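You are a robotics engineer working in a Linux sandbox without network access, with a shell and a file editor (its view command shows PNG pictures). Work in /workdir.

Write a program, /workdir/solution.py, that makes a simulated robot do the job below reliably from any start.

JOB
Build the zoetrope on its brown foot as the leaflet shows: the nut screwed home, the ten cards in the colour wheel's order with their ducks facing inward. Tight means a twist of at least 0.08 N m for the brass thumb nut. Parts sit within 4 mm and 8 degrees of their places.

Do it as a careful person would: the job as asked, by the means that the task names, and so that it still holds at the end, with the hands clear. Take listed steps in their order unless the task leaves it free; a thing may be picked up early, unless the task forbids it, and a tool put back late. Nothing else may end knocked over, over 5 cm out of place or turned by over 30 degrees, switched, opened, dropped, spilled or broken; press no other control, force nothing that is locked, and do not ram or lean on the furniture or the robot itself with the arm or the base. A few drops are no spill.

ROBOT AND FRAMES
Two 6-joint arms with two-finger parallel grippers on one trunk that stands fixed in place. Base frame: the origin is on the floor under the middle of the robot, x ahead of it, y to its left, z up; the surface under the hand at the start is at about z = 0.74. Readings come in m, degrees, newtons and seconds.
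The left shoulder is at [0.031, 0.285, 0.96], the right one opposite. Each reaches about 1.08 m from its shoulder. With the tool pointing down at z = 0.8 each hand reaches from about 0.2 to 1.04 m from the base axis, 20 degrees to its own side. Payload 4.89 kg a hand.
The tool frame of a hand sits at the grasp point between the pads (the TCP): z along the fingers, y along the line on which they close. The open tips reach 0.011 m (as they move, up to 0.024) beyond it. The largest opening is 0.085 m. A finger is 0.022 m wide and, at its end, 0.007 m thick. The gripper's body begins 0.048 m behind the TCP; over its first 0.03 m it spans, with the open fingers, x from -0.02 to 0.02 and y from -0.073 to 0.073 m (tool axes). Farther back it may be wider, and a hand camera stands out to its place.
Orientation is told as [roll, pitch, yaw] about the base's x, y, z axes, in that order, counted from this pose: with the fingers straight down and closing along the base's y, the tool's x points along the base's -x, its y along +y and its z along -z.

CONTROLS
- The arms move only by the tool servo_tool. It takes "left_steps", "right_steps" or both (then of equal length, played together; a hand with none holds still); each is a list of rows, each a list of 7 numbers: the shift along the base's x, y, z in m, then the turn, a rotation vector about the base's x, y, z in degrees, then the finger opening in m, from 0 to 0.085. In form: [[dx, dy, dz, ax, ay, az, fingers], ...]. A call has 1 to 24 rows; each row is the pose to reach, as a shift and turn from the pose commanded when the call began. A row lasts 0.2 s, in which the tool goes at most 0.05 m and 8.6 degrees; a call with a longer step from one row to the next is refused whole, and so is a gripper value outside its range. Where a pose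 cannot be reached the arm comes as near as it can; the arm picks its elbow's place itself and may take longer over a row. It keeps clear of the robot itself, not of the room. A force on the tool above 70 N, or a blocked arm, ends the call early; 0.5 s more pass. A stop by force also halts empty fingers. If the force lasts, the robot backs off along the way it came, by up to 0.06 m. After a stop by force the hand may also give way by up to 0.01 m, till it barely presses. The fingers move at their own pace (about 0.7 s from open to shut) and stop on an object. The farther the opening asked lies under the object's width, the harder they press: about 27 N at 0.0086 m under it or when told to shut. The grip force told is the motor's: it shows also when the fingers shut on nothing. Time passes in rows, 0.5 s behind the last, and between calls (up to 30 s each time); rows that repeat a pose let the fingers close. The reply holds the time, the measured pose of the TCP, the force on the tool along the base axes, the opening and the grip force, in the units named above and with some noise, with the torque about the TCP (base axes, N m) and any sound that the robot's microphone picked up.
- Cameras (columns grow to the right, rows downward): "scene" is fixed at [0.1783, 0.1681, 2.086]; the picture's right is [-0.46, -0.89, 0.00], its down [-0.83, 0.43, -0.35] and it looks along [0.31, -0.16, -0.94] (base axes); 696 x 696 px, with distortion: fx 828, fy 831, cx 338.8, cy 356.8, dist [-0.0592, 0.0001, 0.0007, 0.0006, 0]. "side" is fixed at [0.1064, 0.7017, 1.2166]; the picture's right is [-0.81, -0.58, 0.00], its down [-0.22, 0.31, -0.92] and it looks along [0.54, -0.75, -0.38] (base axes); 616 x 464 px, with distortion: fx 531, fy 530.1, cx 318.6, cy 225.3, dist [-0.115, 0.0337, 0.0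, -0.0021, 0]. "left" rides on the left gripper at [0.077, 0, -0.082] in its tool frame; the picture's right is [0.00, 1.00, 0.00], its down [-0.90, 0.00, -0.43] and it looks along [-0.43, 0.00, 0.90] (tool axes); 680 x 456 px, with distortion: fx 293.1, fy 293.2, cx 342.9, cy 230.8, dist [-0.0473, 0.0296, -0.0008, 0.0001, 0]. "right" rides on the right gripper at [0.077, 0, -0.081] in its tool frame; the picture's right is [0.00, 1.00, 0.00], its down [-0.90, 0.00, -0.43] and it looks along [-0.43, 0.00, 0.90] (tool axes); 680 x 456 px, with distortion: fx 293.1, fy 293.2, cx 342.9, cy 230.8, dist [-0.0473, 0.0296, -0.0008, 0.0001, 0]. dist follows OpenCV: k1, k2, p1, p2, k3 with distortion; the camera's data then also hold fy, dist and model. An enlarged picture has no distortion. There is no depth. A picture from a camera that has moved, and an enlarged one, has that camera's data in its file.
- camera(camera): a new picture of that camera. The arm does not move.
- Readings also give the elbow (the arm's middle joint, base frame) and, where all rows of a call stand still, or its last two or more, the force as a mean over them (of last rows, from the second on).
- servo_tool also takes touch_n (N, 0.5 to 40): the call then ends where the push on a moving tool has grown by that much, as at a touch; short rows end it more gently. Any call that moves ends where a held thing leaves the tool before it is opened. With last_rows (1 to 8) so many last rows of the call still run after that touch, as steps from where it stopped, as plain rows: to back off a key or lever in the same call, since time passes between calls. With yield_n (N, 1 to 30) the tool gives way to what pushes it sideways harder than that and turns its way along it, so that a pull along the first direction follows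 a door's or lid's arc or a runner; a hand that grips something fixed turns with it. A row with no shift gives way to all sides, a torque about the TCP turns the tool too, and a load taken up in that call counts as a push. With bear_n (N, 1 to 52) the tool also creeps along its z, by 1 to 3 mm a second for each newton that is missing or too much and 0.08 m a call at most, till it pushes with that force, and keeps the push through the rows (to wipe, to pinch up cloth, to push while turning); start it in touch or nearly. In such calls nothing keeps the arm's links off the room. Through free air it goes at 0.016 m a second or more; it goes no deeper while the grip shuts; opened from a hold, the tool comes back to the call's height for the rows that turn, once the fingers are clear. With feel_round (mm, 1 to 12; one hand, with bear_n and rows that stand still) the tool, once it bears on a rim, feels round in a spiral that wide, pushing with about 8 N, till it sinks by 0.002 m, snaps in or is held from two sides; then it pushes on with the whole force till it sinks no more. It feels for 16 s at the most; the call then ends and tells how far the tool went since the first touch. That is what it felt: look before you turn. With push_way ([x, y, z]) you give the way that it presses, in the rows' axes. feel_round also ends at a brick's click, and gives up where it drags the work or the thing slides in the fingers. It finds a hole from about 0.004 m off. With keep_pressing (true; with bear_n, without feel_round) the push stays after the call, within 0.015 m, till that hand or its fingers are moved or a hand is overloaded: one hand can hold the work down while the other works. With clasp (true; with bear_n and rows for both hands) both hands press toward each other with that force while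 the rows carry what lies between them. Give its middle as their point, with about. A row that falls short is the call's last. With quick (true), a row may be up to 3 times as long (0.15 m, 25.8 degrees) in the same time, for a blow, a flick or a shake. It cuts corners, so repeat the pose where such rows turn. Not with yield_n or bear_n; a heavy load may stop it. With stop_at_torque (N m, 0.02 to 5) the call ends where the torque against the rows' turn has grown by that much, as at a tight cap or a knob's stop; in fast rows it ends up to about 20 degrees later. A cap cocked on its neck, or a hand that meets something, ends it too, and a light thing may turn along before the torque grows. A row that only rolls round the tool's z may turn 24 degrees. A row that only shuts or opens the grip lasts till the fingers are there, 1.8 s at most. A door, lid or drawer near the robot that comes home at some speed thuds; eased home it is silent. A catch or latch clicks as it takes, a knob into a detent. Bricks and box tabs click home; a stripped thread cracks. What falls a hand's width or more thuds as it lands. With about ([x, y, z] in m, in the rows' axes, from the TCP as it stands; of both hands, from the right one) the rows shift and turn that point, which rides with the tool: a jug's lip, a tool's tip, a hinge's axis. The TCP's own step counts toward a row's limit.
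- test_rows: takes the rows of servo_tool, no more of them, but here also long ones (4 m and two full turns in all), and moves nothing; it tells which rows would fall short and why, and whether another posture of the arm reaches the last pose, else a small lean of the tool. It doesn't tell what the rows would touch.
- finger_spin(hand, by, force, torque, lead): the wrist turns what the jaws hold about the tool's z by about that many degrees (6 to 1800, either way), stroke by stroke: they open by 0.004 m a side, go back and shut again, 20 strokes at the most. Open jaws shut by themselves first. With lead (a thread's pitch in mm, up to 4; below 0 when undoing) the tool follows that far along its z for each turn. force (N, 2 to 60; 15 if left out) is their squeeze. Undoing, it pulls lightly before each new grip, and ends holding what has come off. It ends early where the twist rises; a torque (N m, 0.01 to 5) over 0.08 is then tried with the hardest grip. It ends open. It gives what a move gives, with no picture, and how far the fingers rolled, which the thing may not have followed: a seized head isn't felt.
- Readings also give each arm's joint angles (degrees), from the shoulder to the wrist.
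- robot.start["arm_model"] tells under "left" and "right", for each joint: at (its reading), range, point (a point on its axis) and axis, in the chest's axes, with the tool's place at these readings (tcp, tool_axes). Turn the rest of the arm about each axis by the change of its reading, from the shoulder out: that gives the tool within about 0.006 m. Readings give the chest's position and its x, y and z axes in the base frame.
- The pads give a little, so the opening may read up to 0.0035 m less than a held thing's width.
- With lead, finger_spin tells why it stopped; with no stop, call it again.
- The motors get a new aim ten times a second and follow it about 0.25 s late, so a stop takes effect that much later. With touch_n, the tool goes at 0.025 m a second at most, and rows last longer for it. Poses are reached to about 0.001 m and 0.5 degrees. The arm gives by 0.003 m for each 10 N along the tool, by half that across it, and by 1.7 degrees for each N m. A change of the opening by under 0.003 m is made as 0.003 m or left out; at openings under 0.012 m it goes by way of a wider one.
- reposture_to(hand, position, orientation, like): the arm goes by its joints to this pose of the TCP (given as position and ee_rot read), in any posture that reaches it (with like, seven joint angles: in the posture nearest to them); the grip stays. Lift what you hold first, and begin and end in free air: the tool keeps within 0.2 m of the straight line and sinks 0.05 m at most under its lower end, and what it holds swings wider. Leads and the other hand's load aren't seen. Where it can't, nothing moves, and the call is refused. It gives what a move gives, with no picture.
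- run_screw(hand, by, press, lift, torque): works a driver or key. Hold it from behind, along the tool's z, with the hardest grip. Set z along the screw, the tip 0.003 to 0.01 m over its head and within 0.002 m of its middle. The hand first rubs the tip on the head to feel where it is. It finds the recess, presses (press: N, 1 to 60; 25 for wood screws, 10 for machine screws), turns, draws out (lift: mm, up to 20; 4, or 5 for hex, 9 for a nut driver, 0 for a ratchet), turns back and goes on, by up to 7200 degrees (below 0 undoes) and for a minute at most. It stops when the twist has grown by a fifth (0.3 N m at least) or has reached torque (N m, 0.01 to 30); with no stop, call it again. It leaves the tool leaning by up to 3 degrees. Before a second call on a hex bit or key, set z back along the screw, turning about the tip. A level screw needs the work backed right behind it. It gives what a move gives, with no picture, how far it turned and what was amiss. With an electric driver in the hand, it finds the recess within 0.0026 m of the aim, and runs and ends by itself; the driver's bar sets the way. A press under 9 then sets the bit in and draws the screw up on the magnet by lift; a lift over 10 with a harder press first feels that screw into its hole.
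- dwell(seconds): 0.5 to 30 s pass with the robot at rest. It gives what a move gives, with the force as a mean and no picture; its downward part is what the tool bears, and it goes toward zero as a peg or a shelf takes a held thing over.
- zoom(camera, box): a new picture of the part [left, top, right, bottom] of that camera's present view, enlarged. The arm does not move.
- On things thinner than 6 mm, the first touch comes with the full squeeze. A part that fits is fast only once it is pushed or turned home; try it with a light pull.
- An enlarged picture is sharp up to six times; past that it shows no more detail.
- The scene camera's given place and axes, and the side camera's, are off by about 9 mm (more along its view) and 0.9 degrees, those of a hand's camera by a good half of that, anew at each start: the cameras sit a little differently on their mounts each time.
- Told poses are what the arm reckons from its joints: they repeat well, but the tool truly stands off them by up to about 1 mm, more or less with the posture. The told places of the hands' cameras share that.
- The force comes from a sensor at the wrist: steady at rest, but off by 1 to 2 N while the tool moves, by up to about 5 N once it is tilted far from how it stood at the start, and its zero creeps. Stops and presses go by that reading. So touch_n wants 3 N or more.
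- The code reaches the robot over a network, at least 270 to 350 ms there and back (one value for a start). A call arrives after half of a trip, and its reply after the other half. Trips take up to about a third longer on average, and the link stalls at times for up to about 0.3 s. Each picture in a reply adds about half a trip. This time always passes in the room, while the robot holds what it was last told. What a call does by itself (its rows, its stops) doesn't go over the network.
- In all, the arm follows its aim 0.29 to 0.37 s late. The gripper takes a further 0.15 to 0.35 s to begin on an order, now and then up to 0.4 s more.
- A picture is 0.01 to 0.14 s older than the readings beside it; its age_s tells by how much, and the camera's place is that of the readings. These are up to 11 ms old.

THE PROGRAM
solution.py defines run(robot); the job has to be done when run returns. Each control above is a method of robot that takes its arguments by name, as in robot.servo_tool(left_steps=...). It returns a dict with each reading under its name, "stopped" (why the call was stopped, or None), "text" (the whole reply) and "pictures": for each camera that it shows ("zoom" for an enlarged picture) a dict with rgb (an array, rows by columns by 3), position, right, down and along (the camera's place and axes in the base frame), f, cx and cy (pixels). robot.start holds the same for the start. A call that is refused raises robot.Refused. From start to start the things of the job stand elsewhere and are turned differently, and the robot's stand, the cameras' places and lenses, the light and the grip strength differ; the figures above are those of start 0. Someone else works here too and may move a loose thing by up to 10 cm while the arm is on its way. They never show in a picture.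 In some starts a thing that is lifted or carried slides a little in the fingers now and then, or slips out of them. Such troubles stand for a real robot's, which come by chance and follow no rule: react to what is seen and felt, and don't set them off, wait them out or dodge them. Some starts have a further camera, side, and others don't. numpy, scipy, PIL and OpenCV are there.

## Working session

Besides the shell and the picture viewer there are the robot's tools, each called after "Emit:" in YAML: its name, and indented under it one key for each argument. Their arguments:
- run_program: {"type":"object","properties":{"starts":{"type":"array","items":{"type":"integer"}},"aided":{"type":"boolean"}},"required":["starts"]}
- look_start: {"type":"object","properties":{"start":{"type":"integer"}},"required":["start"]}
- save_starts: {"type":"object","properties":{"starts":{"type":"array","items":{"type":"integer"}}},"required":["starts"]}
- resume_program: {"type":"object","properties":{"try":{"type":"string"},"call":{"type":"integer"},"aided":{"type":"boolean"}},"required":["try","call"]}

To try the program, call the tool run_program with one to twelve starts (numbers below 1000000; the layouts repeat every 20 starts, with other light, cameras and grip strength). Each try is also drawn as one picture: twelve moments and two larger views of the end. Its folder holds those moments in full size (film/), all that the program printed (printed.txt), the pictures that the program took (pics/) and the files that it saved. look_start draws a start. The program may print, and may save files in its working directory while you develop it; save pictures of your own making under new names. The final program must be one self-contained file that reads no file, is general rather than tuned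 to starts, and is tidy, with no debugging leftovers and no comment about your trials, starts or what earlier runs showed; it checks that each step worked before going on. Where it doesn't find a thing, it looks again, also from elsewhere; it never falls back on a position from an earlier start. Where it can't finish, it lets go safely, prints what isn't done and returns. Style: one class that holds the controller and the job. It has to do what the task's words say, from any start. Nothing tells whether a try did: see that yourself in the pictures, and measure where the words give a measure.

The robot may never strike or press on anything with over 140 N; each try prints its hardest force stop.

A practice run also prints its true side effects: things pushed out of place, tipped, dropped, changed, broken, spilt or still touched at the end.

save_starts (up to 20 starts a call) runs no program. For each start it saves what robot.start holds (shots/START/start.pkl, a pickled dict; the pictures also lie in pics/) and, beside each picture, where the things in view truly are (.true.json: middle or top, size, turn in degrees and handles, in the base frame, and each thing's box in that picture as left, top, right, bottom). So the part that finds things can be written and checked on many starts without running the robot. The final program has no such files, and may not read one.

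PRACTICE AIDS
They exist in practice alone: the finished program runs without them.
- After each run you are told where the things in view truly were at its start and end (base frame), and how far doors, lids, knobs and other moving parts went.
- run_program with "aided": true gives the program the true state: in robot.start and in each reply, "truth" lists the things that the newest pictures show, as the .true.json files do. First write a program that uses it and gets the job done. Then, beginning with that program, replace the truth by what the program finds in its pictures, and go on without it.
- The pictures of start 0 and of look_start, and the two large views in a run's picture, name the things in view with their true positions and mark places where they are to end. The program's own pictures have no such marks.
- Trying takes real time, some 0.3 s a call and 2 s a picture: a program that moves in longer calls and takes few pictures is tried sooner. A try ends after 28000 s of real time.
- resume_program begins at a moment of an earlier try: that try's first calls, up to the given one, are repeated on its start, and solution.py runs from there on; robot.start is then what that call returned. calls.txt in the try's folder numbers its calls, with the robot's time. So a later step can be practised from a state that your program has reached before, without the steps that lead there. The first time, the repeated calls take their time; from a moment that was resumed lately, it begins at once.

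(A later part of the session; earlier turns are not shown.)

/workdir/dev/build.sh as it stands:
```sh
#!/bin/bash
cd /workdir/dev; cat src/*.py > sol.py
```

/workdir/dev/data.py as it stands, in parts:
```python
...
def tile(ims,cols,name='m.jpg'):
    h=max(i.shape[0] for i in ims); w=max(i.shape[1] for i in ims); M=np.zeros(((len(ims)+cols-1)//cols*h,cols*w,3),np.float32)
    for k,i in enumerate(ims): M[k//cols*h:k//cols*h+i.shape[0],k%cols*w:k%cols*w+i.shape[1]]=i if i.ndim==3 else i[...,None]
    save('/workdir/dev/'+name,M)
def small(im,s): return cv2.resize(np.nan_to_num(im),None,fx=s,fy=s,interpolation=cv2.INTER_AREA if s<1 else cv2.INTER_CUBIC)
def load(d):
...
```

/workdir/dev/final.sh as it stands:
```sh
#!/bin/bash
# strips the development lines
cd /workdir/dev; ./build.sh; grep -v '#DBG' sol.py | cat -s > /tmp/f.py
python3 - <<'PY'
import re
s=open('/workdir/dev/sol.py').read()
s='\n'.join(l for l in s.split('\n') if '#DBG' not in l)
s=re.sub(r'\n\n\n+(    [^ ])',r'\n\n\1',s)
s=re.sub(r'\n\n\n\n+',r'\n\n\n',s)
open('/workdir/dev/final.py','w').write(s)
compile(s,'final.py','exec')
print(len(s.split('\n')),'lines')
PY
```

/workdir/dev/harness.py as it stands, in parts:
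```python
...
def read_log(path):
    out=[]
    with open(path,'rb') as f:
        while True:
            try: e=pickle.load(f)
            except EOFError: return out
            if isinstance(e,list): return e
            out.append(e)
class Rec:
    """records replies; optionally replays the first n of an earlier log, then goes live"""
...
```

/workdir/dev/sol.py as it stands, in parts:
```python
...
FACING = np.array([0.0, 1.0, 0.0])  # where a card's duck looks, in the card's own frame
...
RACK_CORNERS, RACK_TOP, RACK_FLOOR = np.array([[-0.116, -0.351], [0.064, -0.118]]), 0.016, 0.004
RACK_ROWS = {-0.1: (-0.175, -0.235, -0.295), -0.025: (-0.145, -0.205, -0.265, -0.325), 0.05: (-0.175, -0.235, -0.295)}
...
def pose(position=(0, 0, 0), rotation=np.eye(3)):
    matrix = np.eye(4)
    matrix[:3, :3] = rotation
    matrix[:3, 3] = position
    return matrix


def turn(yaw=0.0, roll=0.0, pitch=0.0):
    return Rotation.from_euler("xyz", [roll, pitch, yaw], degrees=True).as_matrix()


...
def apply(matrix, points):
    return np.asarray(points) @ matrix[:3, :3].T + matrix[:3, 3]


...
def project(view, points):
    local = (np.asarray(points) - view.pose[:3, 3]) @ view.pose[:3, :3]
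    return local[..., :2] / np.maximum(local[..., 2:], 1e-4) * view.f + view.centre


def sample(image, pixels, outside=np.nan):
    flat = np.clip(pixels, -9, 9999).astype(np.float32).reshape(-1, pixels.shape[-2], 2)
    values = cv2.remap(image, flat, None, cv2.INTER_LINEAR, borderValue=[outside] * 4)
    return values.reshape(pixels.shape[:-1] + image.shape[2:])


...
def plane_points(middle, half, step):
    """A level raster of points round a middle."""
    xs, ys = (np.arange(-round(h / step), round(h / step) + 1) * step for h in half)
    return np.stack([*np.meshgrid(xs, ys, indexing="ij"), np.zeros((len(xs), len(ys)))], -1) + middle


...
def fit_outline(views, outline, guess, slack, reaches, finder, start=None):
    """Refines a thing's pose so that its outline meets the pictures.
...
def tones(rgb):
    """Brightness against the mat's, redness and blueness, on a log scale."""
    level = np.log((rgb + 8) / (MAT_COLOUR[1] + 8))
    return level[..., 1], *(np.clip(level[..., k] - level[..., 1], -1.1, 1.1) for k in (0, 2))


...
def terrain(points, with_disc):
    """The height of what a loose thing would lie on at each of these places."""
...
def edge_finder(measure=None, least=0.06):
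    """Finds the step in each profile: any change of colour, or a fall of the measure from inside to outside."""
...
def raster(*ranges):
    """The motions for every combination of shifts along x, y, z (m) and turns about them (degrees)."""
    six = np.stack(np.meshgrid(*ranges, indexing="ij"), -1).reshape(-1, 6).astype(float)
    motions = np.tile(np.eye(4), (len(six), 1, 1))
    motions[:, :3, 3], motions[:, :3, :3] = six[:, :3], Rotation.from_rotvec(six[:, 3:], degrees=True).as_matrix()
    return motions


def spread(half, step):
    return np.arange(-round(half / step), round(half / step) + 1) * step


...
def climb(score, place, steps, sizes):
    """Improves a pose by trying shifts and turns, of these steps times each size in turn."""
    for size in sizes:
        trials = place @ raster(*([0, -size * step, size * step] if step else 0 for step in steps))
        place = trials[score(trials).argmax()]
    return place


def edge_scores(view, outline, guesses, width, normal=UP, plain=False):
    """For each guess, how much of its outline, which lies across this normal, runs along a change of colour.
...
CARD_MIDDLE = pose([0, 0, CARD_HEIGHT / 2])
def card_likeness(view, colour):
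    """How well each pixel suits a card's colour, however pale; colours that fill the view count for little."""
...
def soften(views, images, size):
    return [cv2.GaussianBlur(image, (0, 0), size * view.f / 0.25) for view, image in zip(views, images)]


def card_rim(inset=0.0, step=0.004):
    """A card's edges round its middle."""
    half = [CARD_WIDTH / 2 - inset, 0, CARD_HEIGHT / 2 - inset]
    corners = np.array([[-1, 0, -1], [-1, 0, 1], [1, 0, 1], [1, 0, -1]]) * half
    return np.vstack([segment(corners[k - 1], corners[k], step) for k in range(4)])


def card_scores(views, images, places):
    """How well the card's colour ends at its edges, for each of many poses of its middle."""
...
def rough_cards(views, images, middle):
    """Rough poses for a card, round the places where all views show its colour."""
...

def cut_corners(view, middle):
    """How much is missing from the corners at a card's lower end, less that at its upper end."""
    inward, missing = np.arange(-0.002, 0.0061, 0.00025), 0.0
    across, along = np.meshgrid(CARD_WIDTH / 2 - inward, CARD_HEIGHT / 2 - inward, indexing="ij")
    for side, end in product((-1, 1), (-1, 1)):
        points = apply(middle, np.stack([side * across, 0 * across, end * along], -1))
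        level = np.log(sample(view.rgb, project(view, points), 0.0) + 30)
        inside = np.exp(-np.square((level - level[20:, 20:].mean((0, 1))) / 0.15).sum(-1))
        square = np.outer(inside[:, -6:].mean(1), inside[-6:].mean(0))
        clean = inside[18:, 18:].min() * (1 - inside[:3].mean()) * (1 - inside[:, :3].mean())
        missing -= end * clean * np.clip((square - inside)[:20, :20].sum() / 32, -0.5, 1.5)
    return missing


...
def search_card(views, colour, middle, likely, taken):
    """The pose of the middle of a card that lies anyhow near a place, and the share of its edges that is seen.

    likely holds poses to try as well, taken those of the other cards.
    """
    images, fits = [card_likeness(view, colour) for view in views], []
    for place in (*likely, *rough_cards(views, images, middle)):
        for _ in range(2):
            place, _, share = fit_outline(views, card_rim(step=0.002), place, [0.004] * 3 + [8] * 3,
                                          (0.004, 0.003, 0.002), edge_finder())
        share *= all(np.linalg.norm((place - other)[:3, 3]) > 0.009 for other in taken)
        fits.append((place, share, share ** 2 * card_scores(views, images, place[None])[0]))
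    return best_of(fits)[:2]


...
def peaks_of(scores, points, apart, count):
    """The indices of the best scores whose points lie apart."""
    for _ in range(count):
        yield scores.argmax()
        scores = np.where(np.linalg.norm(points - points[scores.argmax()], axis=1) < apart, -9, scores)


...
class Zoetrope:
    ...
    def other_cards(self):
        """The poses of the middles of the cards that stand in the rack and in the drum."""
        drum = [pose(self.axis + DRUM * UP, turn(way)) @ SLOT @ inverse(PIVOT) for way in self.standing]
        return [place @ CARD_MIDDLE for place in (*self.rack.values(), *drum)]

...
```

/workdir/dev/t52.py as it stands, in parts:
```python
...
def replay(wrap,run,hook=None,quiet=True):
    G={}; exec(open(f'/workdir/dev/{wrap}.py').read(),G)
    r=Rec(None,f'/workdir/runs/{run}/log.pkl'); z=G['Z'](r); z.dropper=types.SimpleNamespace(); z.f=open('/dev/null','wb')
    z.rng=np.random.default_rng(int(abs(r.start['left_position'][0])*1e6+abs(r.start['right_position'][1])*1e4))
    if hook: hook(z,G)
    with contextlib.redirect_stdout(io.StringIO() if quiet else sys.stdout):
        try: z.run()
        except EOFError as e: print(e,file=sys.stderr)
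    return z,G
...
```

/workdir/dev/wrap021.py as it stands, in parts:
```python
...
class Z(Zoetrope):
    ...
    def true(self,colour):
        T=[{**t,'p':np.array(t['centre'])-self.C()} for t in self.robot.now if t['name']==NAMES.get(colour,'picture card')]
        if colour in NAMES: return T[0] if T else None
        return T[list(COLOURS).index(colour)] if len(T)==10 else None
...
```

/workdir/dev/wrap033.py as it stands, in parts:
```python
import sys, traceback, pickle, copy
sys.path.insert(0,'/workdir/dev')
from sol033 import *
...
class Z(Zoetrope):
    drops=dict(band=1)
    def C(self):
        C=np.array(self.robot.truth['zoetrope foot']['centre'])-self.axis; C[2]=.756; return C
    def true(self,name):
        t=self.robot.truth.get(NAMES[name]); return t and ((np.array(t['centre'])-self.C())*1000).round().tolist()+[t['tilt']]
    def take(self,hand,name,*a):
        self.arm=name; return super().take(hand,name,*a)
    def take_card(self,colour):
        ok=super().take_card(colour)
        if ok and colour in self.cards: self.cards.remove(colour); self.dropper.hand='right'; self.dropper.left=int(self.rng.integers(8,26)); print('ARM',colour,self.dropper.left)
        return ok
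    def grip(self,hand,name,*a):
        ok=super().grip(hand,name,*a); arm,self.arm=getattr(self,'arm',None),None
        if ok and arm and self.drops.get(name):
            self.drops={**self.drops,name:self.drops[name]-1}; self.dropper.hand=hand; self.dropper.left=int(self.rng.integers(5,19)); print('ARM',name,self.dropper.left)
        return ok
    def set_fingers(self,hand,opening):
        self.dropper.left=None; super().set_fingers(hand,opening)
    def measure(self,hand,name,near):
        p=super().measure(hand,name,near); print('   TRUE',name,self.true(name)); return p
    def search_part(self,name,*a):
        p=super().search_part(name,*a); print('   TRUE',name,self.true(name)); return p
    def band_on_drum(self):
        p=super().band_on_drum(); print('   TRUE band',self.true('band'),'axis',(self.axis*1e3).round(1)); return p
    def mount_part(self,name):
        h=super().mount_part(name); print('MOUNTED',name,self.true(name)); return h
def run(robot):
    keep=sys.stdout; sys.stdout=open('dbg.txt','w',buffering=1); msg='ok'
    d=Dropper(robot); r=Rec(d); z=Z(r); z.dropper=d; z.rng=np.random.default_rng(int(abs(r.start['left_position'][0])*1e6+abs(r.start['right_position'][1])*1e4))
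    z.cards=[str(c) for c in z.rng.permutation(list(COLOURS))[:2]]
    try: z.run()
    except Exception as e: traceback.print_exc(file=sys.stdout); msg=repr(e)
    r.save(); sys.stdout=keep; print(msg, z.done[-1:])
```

```bash
cd /workdir/dev; cat t43.py; cat data.py; ls -la /workdir/runs/*/found.pkl | awk '{print $5/1e6,$9}'; cat > t62.py <<'EOF'
import sys,pickle,copy,io,contextlib,types
sys.path.insert(0,'/workdir/dev')
import numpy as np
from harness import *
import sol033 as S
# collect every card search of the 033 runs, with the truth
import glob
def pk(v):
    v=copy.copy(v); v.rgb=v.rgb.astype(np.float16); v.hidden=v.hidden.astype(np.uint8); return v
run=sys.argv[1]
G={}; exec(open('/workdir/dev/wrap033.py').read(),G)
L=read_log(f'/workdir/runs/{run}/log.pkl')
r=Rec(None,f'/workdir/runs/{run}/log.pkl'); z=G['Z'](r); z.dropper=types.SimpleNamespace(); z.rng=np.random.default_rng(0); z.cards=[]
old=S.search_card; out=[]
def sc(views,colour,middle,likely,taken):
    res=old(views,colour,middle,likely,taken)
    T=[{**t,'p':np.array(t['centre'])-z.C()} for t in r.now if t['name']=='picture card']
    t=T[list(S.COLOURS).index(colour)] if len(T)==10 else None
    out.append((colour,middle,[pk(v) for v in views],t,T,likely,taken,res)); print(colour,len(T),res[1],t and t['p'].round(3),res[0][:3,3].round(3),file=sys.stderr); return res
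S.search_card=sc
with contextlib.redirect_stdout(io.StringIO()):
    try: z.run()
    except EOFError as e: print(e,file=sys.stderr)
pickle.dump(out,open(f'/workdir/runs/{run}/cards.pkl','wb'))
EOF
time python3 t62.py 033_start2048
```

```text
from data import *
import copy
F=[]
for f in sorted(glob.glob('../runs/01[6-9]*/found.pkl')+glob.glob('../runs/02*/found.pkl')):
    with open(f,'rb') as h:
        last=None
        while True:
            try: e=pickle.load(h)
            except EOFError: break
            key=(e[0],tuple(e[3]['p'].round(2)),e[2][0].f>700)
            if key not in [k for k,_,n in F if n==f]: F.append((key,e,f))
F=[e+(f.split('/')[2],) for k,e,f in F]
def un(e):
    V=[]
    for v in e[2]:
        v=copy.copy(v); v.rgb=v.rgb.astype(np.float32); v.hidden=v.hidden.astype(np.float32); V.append(v)
    return V
class A(Zoetrope):
    def __init__(s,e):
        s.rack,s.standing,s.axis,s.board,s.mount=e[4:9]; s.loose={}; s.done=['bead','disc']; s.failed=[]
if __name__=='__main__':
    for i,e in enumerate(F): print(i,e[-1][-3:],e[0],(e[3]['p']*1e3).round().astype(int),e[3]['yaw'],e[3]['tilt'],int(e[2][0].f),end=' | ' if i%2==0 else '\n')
import pickle,glob,sys
from sol import *
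from harness import Rec
np.set_printoptions(precision=4,suppress=True,linewidth=170)
def save(n,im): cv2.imwrite(n,np.clip(np.nan_to_num(im),0,255).astype(np.uint8)[...,::-1])
def tile(ims,cols,name='m.jpg'):
    h=max(i.shape[0] for i in ims); w=max(i.shape[1] for i in ims); M=np.zeros(((len(ims)+cols-1)//cols*h,cols*w,3),np.float32)
    for k,i in enumerate(ims): M[k//cols*h:k//cols*h+i.shape[0],k%cols*w:k%cols*w+i.shape[1]]=i if i.ndim==3 else i[...,None]
    save('/workdir/dev/'+name,M)
def small(im,s): return cv2.resize(np.nan_to_num(im),None,fx=s,fy=s,interpolation=cv2.INTER_AREA if s<1 else cv2.INTER_CUBIC)
def load(d):
    L=pickle.load(open(d+'/log.pkl','rb')); out,sv=pickle.load(open(d+'/views.pkl','rb')); V=[]
    for tag,h,k,P,T,truth in out:
        v=make_view(Rec.unpack(L[k][2])['pictures']['zoom']); v.pose=P; v.tool=T; v.tag=tag; v.hand=h
        C=np.array(truth['zoetrope foot']['centre'])+[0.06,0,0]; C[2]=0.756
        v.truth={n:{**t,'p':np.array(t['centre'])-C} for n,t in truth.items() if 'centre' in t}
        w=[e[2][h+'_grip_width'] for e in L[:k] if h+'_grip_width' in e[2]][-1]
        v.hidden=np.zeros(v.rgb.shape[:2],np.float32)
        for box in finger_boxes(w):
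            cv2.fillConvexPoly(v.hidden,cv2.convexHull(np.clip(project(v,apply(v.tool,box_corners(box))),-9999,9999).astype(np.int32)),1.0)
        v.white=V[-1].white if 'zoom' in tag else white_of(v)
        V.append(v)
    return V
RUNS=sorted(glob.glob('/workdir/runs/010_*'))
def draw(v,outline,P,col=(255,0,0),im=None):
    im=v.rgb.copy() if im is None else im
    for u in project(v,apply(P,outline[:,:3])):
        if np.abs(u).max()<2000: cv2.circle(im,(int(round(u[0])),int(round(u[1]))),1,col,-1)
    return im
210.589 /workdir/runs/016_start500/found.pkl
49.551 /workdir/runs/016_start503/found.pkl
198.206 /workdir/runs/016_start506/found.pkl
185.812 /workdir/runs/016_start511/found.pkl
12.3875 /workdir/runs/017_start520/found.pkl
12.3883 /workdir/runs/017_start523/found.pkl
12.3883 /workdir/runs/017_start526/found.pkl
0 /workdir/runs/017_start531/found.pkl
74.3248 /workdir/runs/018_start520/found.pkl
74.3299 /workdir/runs/018_start523/found.pkl
24.7766 /workdir/runs/018_start526/found.pkl
74.3265 /workdir/runs/018_start531/found.pkl
55.7437 /workdir/runs/021_start560/found.pkl
12.3875 /workdir/runs/021_start563/found.pkl
49.55 /workdir/runs/021_start566/found.pkl
0 /workdir/runs/021_start571/found.pkl
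68.1318 /workdir/runs/021_start573/found.pklorange 10 0.2740740740740741 [-0.06  -0.116  0.016] [-0.059 -0.068 -0.005]
orange 10 0.5615866388308977 [-0.06  -0.116  0.016] [-0.06  -0.116  0.016]
orange 10 0.24045801526717558 [-0.118  0.179  0.001] [-0.063  0.298 -0.014]
orange 10 0.4075342465753425 [-0.118  0.179  0.001] [-0.09   0.384 -0.   ]
orange 10 0.29205607476635514 [-0.118  0.179  0.001] [-0.039  0.046  0.029]
orange 10 0.22592592592592592 [-0.118  0.179  0.001] [-0.036  0.058  0.047]
orange 10 0.3176470588235294 [-0.118  0.179  0.001] [-0.034  0.334  0.009]
orange 10 0.3277511961722488 [-0.118  0.179  0.001] [-0.09   0.384  0.001]

real	1m18.063s
user	1m17.550s
sys	0m0.887s
```

```bash
cd /workdir/dev; (for s in 2063 2082 2092; do python3 t62.py 033_start$s; done > /tmp/c1.txt 2>&1 &  for s in 2058 2018; do python3 t62.py 033_start$s; done > /tmp/c2.txt 2>&1 &) ; cat > t63.py <<'EOF'
from data import *
import copy
E=pickle.load(open('/workdir/runs/033_start2048/cards.pkl','rb'))
def un(V):
    V=[copy.copy(v) for v in V]
    for v in V: v.rgb=v.rgb.astype(np.float32); v.hidden=v.hidden.astype(np.float32)
    return V
e=E[2]; V=un(e[2]); t=e[3]; print(t)
P=pose(t['p'],turn(t['yaw'],90))
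ims=[]
for v in V:
    I=card_likeness(v,'orange'); ims+=[small(v.rgb*.8,.4),small(I*255,.4)]
tile(ims[::2]+ims[1::2],5)
images=[card_likeness(v,'orange') for v in V]
for yaw in (0,90):
  p=pose(t['p'],turn(t['yaw']+yaw,90))
  for _ in range(2): p,_,share=fit_outline(V, card_rim(step=0.002), p, [0.004] * 3 + [8] * 3,(0.004, 0.003, 0.002), edge_finder())
  print(yaw,share,card_scores(V,images,p[None]))
  if share>.6:
    for v in V: print(np.round(tones(np.median(sample(v.rgb,project(v,apply(p,card_rim(.004)[:,:3]))[None]),(0,1))),2))
print(card_scores(V,images,e[7][0][None]))
for p in rough_cards(V,images,e[1]): print((p[:3,3]*1e3).round(),end='')
EOF
python3 t63.py
```

```text
{'name': 'picture card', 'centre': [0.562, 0.214, 0.757], 'size': [0.036, 0.002, 0.072], 'yaw': 136.0, 'tilt': 90, 'foot_top_z': [0.756, 0.758], 'p': array([-0.1181,  0.1794,  0.001 ])}
0 0.9481481481481482 [0.346]
[ 0.3   0.06 -0.26]
[ 0.08  0.2  -0.28]
[ 0.16  0.27 -0.42]
[ 0.3   0.15 -0.24]
[ 0.44  0.04 -0.21]
90 0.11851851851851852 [-0.0561]
[0.2706]
[-56. 346.  -2.][-56. 347.   1.][-55. 346.   0.][-54. 346.   6.][-61. 299. -14.][-56. 343.   2.][-41. 341.  12.][-39. 339.  11.][-62. 298. -10.][-57. 343.   2.][-82.  52.  32.][-84.  52.  34.][-87.  51.  27.][-87.  49.  34.][-87.  50.  36.][-88.  45.  31.][-87.  40.  28.][-83.  52.  34.][-91.  46.  22.][-84.  52.  34.][-72. 380.  27.][-73. 377.  28.][-76. 369.  34.][-69. 383.  23.][-81. 348.  53.][-70. 382.  24.][-71. 381.  24.][-85. 387.   6.][-81. 350.  53.][-72. 379.  25.][-84.  52.  34.][-84.  51.  32.][-89.  44.  31.][-86.  41.  27.][-89.  48.  30.][-86.  46.  32.][-87.  51.  23.][-86.  47.  32.][-90.  50.  28.][-81.  52.  33.]
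```

View /workdir/dev/m.jpg

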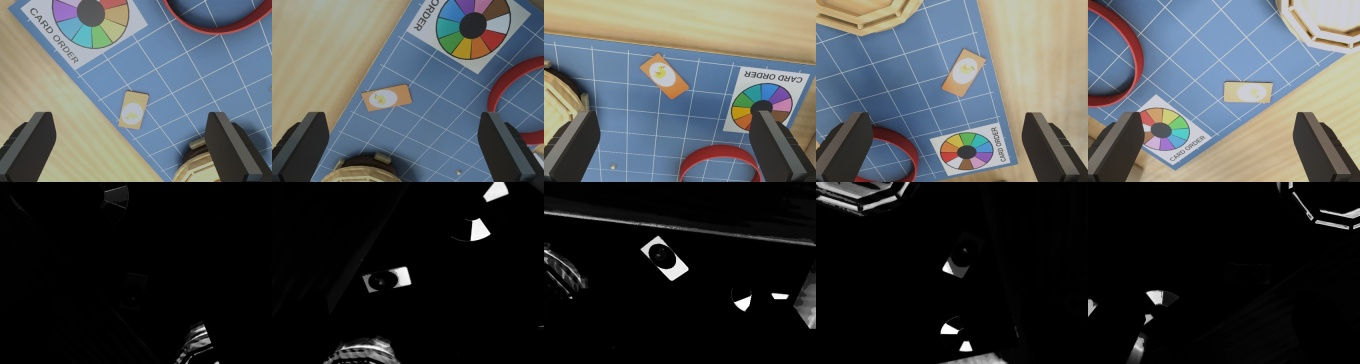

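```bash
cd /workdir/dev; sleep 200; cat /tmp/c1.txt /tmp/c2.txt | cut -c1-100; cat > cardset.py <<'EOF'
from data import *
import copy
def un(V):
    V=[copy.copy(v) for v in V]
    for v in V: v.rgb=v.rgb.astype(np.float32); v.hidden=v.hidden.astype(np.float32)
    return V
SL=[pose([x, y, RACK_FLOOR], turn(90)) @ CARD_MIDDLE for x, ys in RACK_ROWS.items() for y in ys]
def all_cases():
    import t43
    out=[]
    for e in t43.F:
        out.append(SimpleNamespace(s=e[-1][-3:],colour=e[0],near=np.array(e[1]),V=e[2],t=e[3],taken=t43.A(e).other_cards()))
    for f in sorted(glob.glob('/workdir/runs/03*/cards.pkl')):
        for colour,middle,V,t,T,likely,taken,res in pickle.load(open(f,'rb')):
            if t and np.linalg.norm((t['p']-middle)[:2])<.17: out.append(SimpleNamespace(s=f.split('/')[-2][-4:],colour=colour,near=middle,V=V,t=t,taken=taken))
    return out
EOF
cat > t64.py <<'EOF'
from cardset import *
C=all_cases(); print(len(C))
def ranks(votes,points,p):
    votes=votes.copy()
    for k in range(20):
        peak=points[votes.argmax()]; votes[np.linalg.norm((points - peak) * [1, 1, 0.4], axis=1) < 0.025] = 0
        if np.abs(peak-p).max()<.024: return k
    return 99
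for c in C:
    V=un(c.V); I=[card_likeness(v,c.colour) for v in V]
    points = np.concatenate([plane_points(np.r_[c.near[:2], z], (0.18, 0.18), 0.006) for z in np.arange(0, 0.09, 0.012)])
    vote=lambda B:sum(np.sqrt(sample(b, project(v, points), 0.0)) for v,b in zip(V,B)).ravel()
    B=soften(V,I,.01); P=points.reshape(-1,3)
    print(c.s,c.colour[:3],c.t['tilt'],int(c.t['p'][2]*1e3),'W' if V[0].f<700 else 'n',ranks(vote(B),P,c.t['p']),end=' | ')
EOF
time python3 t64.py
```

```text
green 10 0.6833333333333333 [-0.091 -0.158  0.052] [-0.091 -0.16   0.049]
green 10 0.6185185185185185 [-0.091 -0.158  0.052] [-0.091 -0.159  0.052]
pink 10 0.7703703703703704 [-0.115 -0.105  0.013] [-0.115 -0.104  0.014]
pink 10 0.812962962962963 [-0.115 -0.105  0.013] [-0.115 -0.104  0.014]
pink 10 0.9814814814814815 [-0.12   0.179  0.001] [-0.121  0.179  0.003]
teal 10 0.5222222222222223 [-0.057 -0.08   0.036] [-0.057 -0.081  0.034]
teal 10 0.5185185185185185 [-0.057 -0.08   0.036] [-0.057 -0.081  0.035]
purple 10 0.6462962962962963 [-0.047 -0.087  0.033] [-0.047 -0.087  0.031]
purple 10 0.6685185185185185 [-0.047 -0.087  0.033] [-0.047 -0.088  0.034]
purple 10 0.9481481481481482 [-0.12   0.179  0.001] [-0.12   0.179  0.003]
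teal 10 0.7944444444444444 [-0.071 -0.126  0.017] [-0.071 -0.126  0.018]
teal 10 0.7870370370370371 [-0.071 -0.126  0.017] [-0.071 -0.126  0.018]
teal 10 0.9537037037037037 [-0.116  0.18   0.001] [-0.116  0.18   0.003]
white 10 0.8796296296296297 [-0.072 -0.184  0.017] [-0.072 -0.184  0.019]
orange 10 0.8 [-0.073 -0.095  0.04 ] [-0.073 -0.096  0.041]
orange 10 0.8185185185185185 [-0.073 -0.095  0.04 ] [-0.073 -0.096  0.041]
orange 10 0.9740740740740741 [-0.12   0.179  0.001] [-0.12   0.179  0.003]
orange 10 0.7833333333333333 [-0.101 -0.339  0.017] [-0.102 -0.339  0.018]
orange 10 0.7888888888888889 [-0.101 -0.339  0.017] [-0.102 -0.339  0.018]
orange 10 0.9777777777777777 [-0.12   0.18   0.001] [-0.12   0.18   0.003]
teal 10 0.576271186440678 [-0.033 -0.203  0.052] [-0.034 -0.202  0.052]
teal 10 0.6166666666666667 [-0.033 -0.203  0.052] [-0.035 -0.202  0.052]
teal 10 0.7759259259259259 [-0.12   0.172  0.001] [-0.12   0.172  0.003]
teal 10 0.8962962962962963 [-0.12   0.172  0.001] [-0.12   0.172  0.003]
purple 10 0.6925925925925925 [-0.049 -0.087  0.033] [-0.049 -0.088  0.033]
purple 10 0.6666666666666666 [-0.049 -0.087  0.033] [-0.049 -0.088  0.033]
purple 10 0.9462962962962963 [-0.121  0.179  0.001] [-0.121  0.179  0.003]
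purple 10 0.9481481481481482 [-0.122  0.179  0.001] [-0.122  0.179  0.003]
teal 10 0.587037037037037 [-0.058 -0.115  0.016] [-0.058 -0.115  0.017]
teal 10 0.7018518518518518 [-0.058 -0.115  0.016] [-0.058 -0.115  0.017]
teal 10 0.8777777777777778 [-0.12   0.181  0.001] [-0.12   0.18   0.003]
pink 10 0.8111111111111111 [-0.112 -0.143  0.017] [-0.112 -0.143  0.019]
pink 10 0.8537037037037037 [-0.122  0.177  0.001] [-0.122  0.177  0.003]
138
500 gre 10 36 W 0 | 500 gre 10 36 n 0 | 500 gre 90 1 W 0 | 500 gre 90 1 n 0 | 500 ora 66 16 W 1 | 500 ora 66 16 n 4 | 500 blu 90 1 W 0 | 500 blu 90 1 n 0 | 500 blu 94 4 W 99 | 500 blu 94 4 n 0 | 500 blu 98 6 W 99 | 500 blu 98 6 n 0 | 503 pin 3 40 W 0 | 503 pin 3 40 n 0 | 503 ora 109 16 W 0 | 503 ora 109 16 n 0 | 503 whi 2 40 W 11 | 503 whi 2 40 n 1 | 506 ora 5 36 W 0 | 506 ora 5 36 n 0 | 506 ora 90 1 W 0 | 506 ora 90 1 n 0 | 506 tea 90 17 W 0 | 506 tea 90 17 n 0 | 506 bro 90 18 W 0 | 506 bro 90 18 n 0 | 506 bro 90 4 W 0 | 506 bro 90 4 n 0 | 511 blu 2 40 W 0 | 511 blu 2 40 n 0 | 511 tea 8 36 W 0 | 511 tea 8 36 n 0 | 511 tea 90 1 W 0 | 511 tea 90 1 n 0 | 511 tea 90 1 W 0 | 511 tea 90 1 n 0 | 511 pin 107 10 W 0 | 511 pin 107 10 n 0 | 520 whi 65 16 W 0 | 520 whi 65 16 n 0 | 523 gre 65 16 W 1 | 523 gre 65 16 n 1 | 526 ora 90 17 W 0 | 526 ora 90 17 n 0 | 520 whi 90 18 W 0 | 520 whi 90 18 n 0 | 520 whi 90 1 W 0 | 520 whi 90 1 n 0 | 520 whi 90 1 W 0 | 520 whi 90 1 W 1 | 523 gre 66 16 W 0 | 523 gre 66 16 n 0 | 523 gre 90 17 W 0 | 523 gre 90 17 n 0 | 523 gre 90 17 W 0 | 523 gre 90 17 n 0 | 523 gre 90 17 W 0 | 523 gre 90 17 n 0 | 523 gre 90 17 W 1 | 523 gre 90 17 n 0 | 526 ora 90 17 W 0 | 526 ora 90 17 n 0 | 531 pin 90 17 W 0 | 531 pin 90 17 n 0 | 531 pin 90 17 W 2 | 531 pin 90 17 n 2 | 531 pin 90 17 W 99 | 531 pin 90 17 n 99 | 560 gre 66 16 W 0 |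 560 gre 66 16 n 1 | 560 gre 90 1 W 0 | 560 pur 9 52 W 0 | 560 pur 9 52 n 0 | 560 pur 90 1 W 0 | 560 pur 90 1 W 0 | 560 whi 90 17 W 0 | 560 whi 90 1 W 0 | 563 blu 7 36 W 0 | 563 blu 7 36 n 0 | 566 bro 8 36 W 0 | 566 bro 8 36 n 0 | 566 tea 90 17 W 0 | 566 tea 90 17 n 0 | 566 tea 90 1 W 0 | 566 yel 66 16 W 0 | 566 yel 66 16 n 1 | 566 yel 90 1 W 1 | 573 gre 66 16 W 0 | 573 gre 66 16 n 1 | 573 gre 90 1 W 0 | 573 blu 2 36 W 0 | 573 blu 2 36 n 0 | 573 ora 6 52 W 2 | 573 ora 6 52 n 3 | 573 ora 90 1 W 0 | 573 bro 90 17 W 2 | 573 bro 90 17 n 0 | 573 bro 90 1 W 0 | 2018 tea 66 16 W 1 | 2018 tea 66 16 n 0 | 2018 tea 90 1 W 0 | 2018 pin 90 17 W 0 | 2018 pin 90 1 W 0 | 2048 ora 66 16 W 0 | 2048 ora 66 16 n 0 | 2048 ora 90 1 W 5 | 2048 ora 90 1 n 99 | 2048 ora 90 1 W 15 | 2048 ora 90 1 n 99 | 2048 ora 90 1 W 5 | 2058 ora 53 40 W 0 | 2058 ora 53 40 n 0 | 2058 ora 90 1 W 0 | 2058 ora 90 17 W 0 | 2058 ora 90 17 n 0 | 2058 ora 90 1 W 0 | 2058 tea 11 52 W 1 | 2058 tea 11 52 n 1 | 2058 tea 90 1 W 3 | 2058 tea 90 1 n 2 | 2058 pur 26 33 W 0 | 2058 pur 26 33 n 0 | 2058 pur 90 1 W 0 | 2058 pur 90 1 W 0 | 2063 gre 0 52 W 0 | 2063 gre 0 52 n 0 | 2063 pin 108 13 W 0 | 2063 pin 108 13 n 0 | 2063 pin 90 1 W 1 | 2082 tea 4 36 W 0 | 2082 tea 4 36 n 0 | 2082 pur 25 33 W 0 | 2082 pur 25 33 n 0 | 2082 pur 90 1 W 0 | 2092 tea 90 17 W 0 | 2092 tea 90 17 n 0 | 2092 tea 90 1 W 0 | 2092 whi 90 17 W 0 | 
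real	0m21.441s
user	0m19.086s
sys	0m2.013s
```

```bash
cd /workdir/dev; cat > /tmp/e.py <<'EOF'
import os; os.chdir('/workdir/dev')
P,S,R,J=['src/%s.py'%n for n in ('a_parts','a_search','b_robot','c_job')]
def rep(f,a,b):
    s=open(f).read(); assert s.count(a)==1,(f,a,s.count(a)); open(f,'w').write(s.replace(a,b))
rep(S,'''def cut_corners(view, middle):
''','''def flat_cards(views, middle):
    """Rough poses for a card that lies flat, by its edges alone: glare may have taken its colour."""
    def score(width, places):
        return sum(edge_scores(view, card_rim(step=0.009), places, width, FACING, True) for view in views)

    shifts = spread(0.15, 0.006)
    places = pose(middle * [1, 1, 0]) @ raster(shifts, shifts, 0.002, 0, 0, range(0, 180, 12)) @ pose(rotation=turn(roll=90))
    places[:, 2, 3] += terrain(places[:, :3, 3], True)
    for peak in peaks_of(score(0.005, places), places[:, :3, 3], 0.015, 4):
        yield climb(partial(score, 0.003), places[peak], [0.002, 0, 0.002, 0, 4, 0], (1, 1, 0.5))


def cut_corners(view, middle):
''')
EOF
python3 /tmp/e.py; ./build.sh; cat > t65.py <<'EOF'
from cardset import *
import time
C=all_cases(); out={}
for i,c in enumerate(C):
    if i%2!=int(sys.argv[1]): continue
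    V=un(c.V); images=[card_likeness(v,c.colour) for v in V]; fits=[]; t0=time.time()
    flat=list(flat_cards(V,c.near)); t1=time.time()
    for src,L in (('slot',SL),('rough',list(rough_cards(V,images,c.near))),('flat',flat)):
        for place in L:
            for _ in range(2): place,_,share=fit_outline(V,card_rim(step=0.002),place,[0.004]*3+[8]*3,(0.004,0.003,0.002),edge_finder())
            share*=all(np.linalg.norm((place-o)[:3,3])>0.009 for o in c.taken)
            fits.append((src,np.linalg.norm(place[:3,3]-c.t['p']),share,card_scores(V,images,place[None])[0]))
    out[i]=(c.s,c.colour,c.t['tilt'],int(c.t['p'][2]*1e3),V[0].f,fits,t1-t0,time.time()-t0)
    pickle.dump(out,open(f'/tmp/flat{sys.argv[1]}.pkl','wb'))
EOF
export OMP_NUM_THREADS=1 OPENBLAS_NUM_THREADS=1; python3 t65.py 0 > /tmp/o0.txt 2>&1 & python3 t65.py 1 > /tmp/o1.txt 2>&1; wait; cat /tmp/o0.txt /tmp/o1.txt
```

```text
(no output)
```

```bash
cd /workdir/dev; cat > t66.py <<'EOF'
import pickle,numpy as np
D={**pickle.load(open('/tmp/flat0.pkl','rb')),**pickle.load(open('/tmp/flat1.pkl','rb'))}
print(len(D),'time flat %.1f all %.1f'%tuple(np.mean([d[6:] for d in D.values()],0)))
for name,srcs,k in (('old',('slot','rough'),0),('flat',('slot','rough','flat'),0),('flat+.1',('slot','rough','flat'),.1),('flat+.25',('slot','rough','flat'),.25)):
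    bad=[]
    for i,d in sorted(D.items()):
        f=max((f for f in d[5] if f[0] in srcs),key=lambda f:f[2]**2*(f[3]+k))
        if f[1]>.006: bad.append('%d:%s %s t%d z%d %s e%.0f s%.2f %s'%(i,d[0],d[1][:3],d[2],d[3],'W' if d[4]<700 else 'n',f[1]*1e3,f[2],f[0]))
    print(name,len(bad),' | '.join(bad))
fl=[d for d in D.values() if abs(d[2]-90)<5]
print('flat cases',len(fl),'hit by flat seeds',sum(any(f[0]=='flat' and f[1]<.005 for f in d[5]) for d in fl))
print('worst false share',sorted([round(max([f[2] for f in d[5] if f[1]>.012],default=0),2) for d in D.values()])[-12:])
EOF
python3 t66.py
```

```text
138 time flat 1.1 all 5.6
old 10 8:500 blu t94 z4 W e386 s0.53 rough | 10:500 blu t98 z6 W e399 s0.53 rough | 66:531 pin t90 z17 W e506 s0.61 rough | 67:531 pin t90 z17 n e502 s0.30 rough | 103:2048 ora t66 z16 W e53 s0.30 rough | 105:2048 ora t90 z1 W e132 s0.24 rough | 106:2048 ora t90 z1 n e207 s0.41 rough | 107:2048 ora t90 z1 W e156 s0.32 rough | 108:2048 ora t90 z1 n e153 s0.23 rough | 109:2048 ora t90 z1 W e177 s0.32 rough
flat 7 8:500 blu t94 z4 W e386 s0.53 rough | 10:500 blu t98 z6 W e399 s0.53 rough | 66:531 pin t90 z17 W e506 s0.61 rough | 67:531 pin t90 z17 n e502 s0.30 rough | 103:2048 ora t66 z16 W e53 s0.30 rough | 106:2048 ora t90 z1 n e207 s0.41 rough | 108:2048 ora t90 z1 n e153 s0.23 rough
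flat+.1 8 8:500 blu t94 z4 W e386 s0.53 rough | 10:500 blu t98 z6 W e399 s0.53 rough | 13:503 pin t3 z40 n e118 s0.93 slot | 66:531 pin t90 z17 W e506 s0.61 rough | 67:531 pin t90 z17 n e454 s0.51 flat | 103:2048 ora t66 z16 W e190 s0.60 slot | 106:2048 ora t90 z1 n e207 s0.41 rough | 108:2048 ora t90 z1 n e211 s0.27 rough
flat+.25 8 8:500 blu t94 z4 W e386 s0.53 rough | 10:500 blu t98 z6 W e399 s0.53 rough | 13:503 pin t3 z40 n e118 s0.93 slot | 66:531 pin t90 z17 W e506 s0.61 rough | 67:531 pin t90 z17 n e454 s0.51 flat | 103:2048 ora t66 z16 W e190 s0.60 slot | 106:2048 ora t90 z1 n e207 s0.41 rough | 108:2048 ora t90 z1 n e211 s0.27 rough
flat cases 78 hit by flat seeds 59
worst false share [0.62, 0.63, 0.67, 0.67, 0.69, 0.7, 0.75, 0.75, 0.82, 0.86, 0.86, 0.93]
```

```bash
cd /workdir/dev; cat > /tmp/q.py <<'EOF'
import sys; sys.path.insert(0,'/workdir/dev')
from cardset import *
C=all_cases()
for i in (8,10,66,67): print(i,C[i].near,C[i].t['p'])
EOF
python3 /tmp/q.py; cat > /tmp/e.py <<'EOF'
import os; os.chdir('/workdir/dev')
P,S,R,J=['src/%s.py'%n for n in ('a_parts','a_search','b_robot','c_job')]
def rep(f,a,b):
    s=open(f).read(); assert s.count(a)==1,(f,a,s.count(a)); open(f,'w').write(s.replace(a,b))
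rep(S,'''    shifts = spread(0.15, 0.006)
    places = pose(middle * [1, 1, 0]) @ raster(shifts, shifts, 0.002, 0, 0, range(0, 180, 12)) @ pose(rotation=turn(roll=90))
''','''    shifts, flat = spread(0.15, 0.006), pose(rotation=turn(roll=90))
    places = pose(middle * [1, 1, 0]) @ raster(shifts, shifts, 0.002, 0, 0, range(0, 180, 12)) @ flat
''')
rep(S,"    for place in (*likely, *rough_cards(views, images, middle)):\n","    for place in (*likely, *rough_cards(views, images, middle), *flat_cards(views, middle)):\n")
EOF
python3 /tmp/e.py; ./final.sh; awk 'length>120' final.py; cp sol.py sol034.py; sed 's/sol033/sol034/; s/drops=dict(band=1)/drops=dict()/; s/list(COLOURS))\[:2\]/list(COLOURS))[:4]/' wrap033.py > wrap034.py; cp wrap034.py /workdir/solution.py
```

```text
8 [-0.12  0.18  0.  ] [-0.0164 -0.063   0.004 ]
10 [-0.12  0.18  0.  ] [-0.0164 -0.076   0.006 ]
66 [-0.0845  0.1183  0.1219] [-0.0773 -0.184   0.017 ]
67 [-0.0845  0.1183  0.1219] [-0.0773 -0.184   0.017 ]
2035 lines
```

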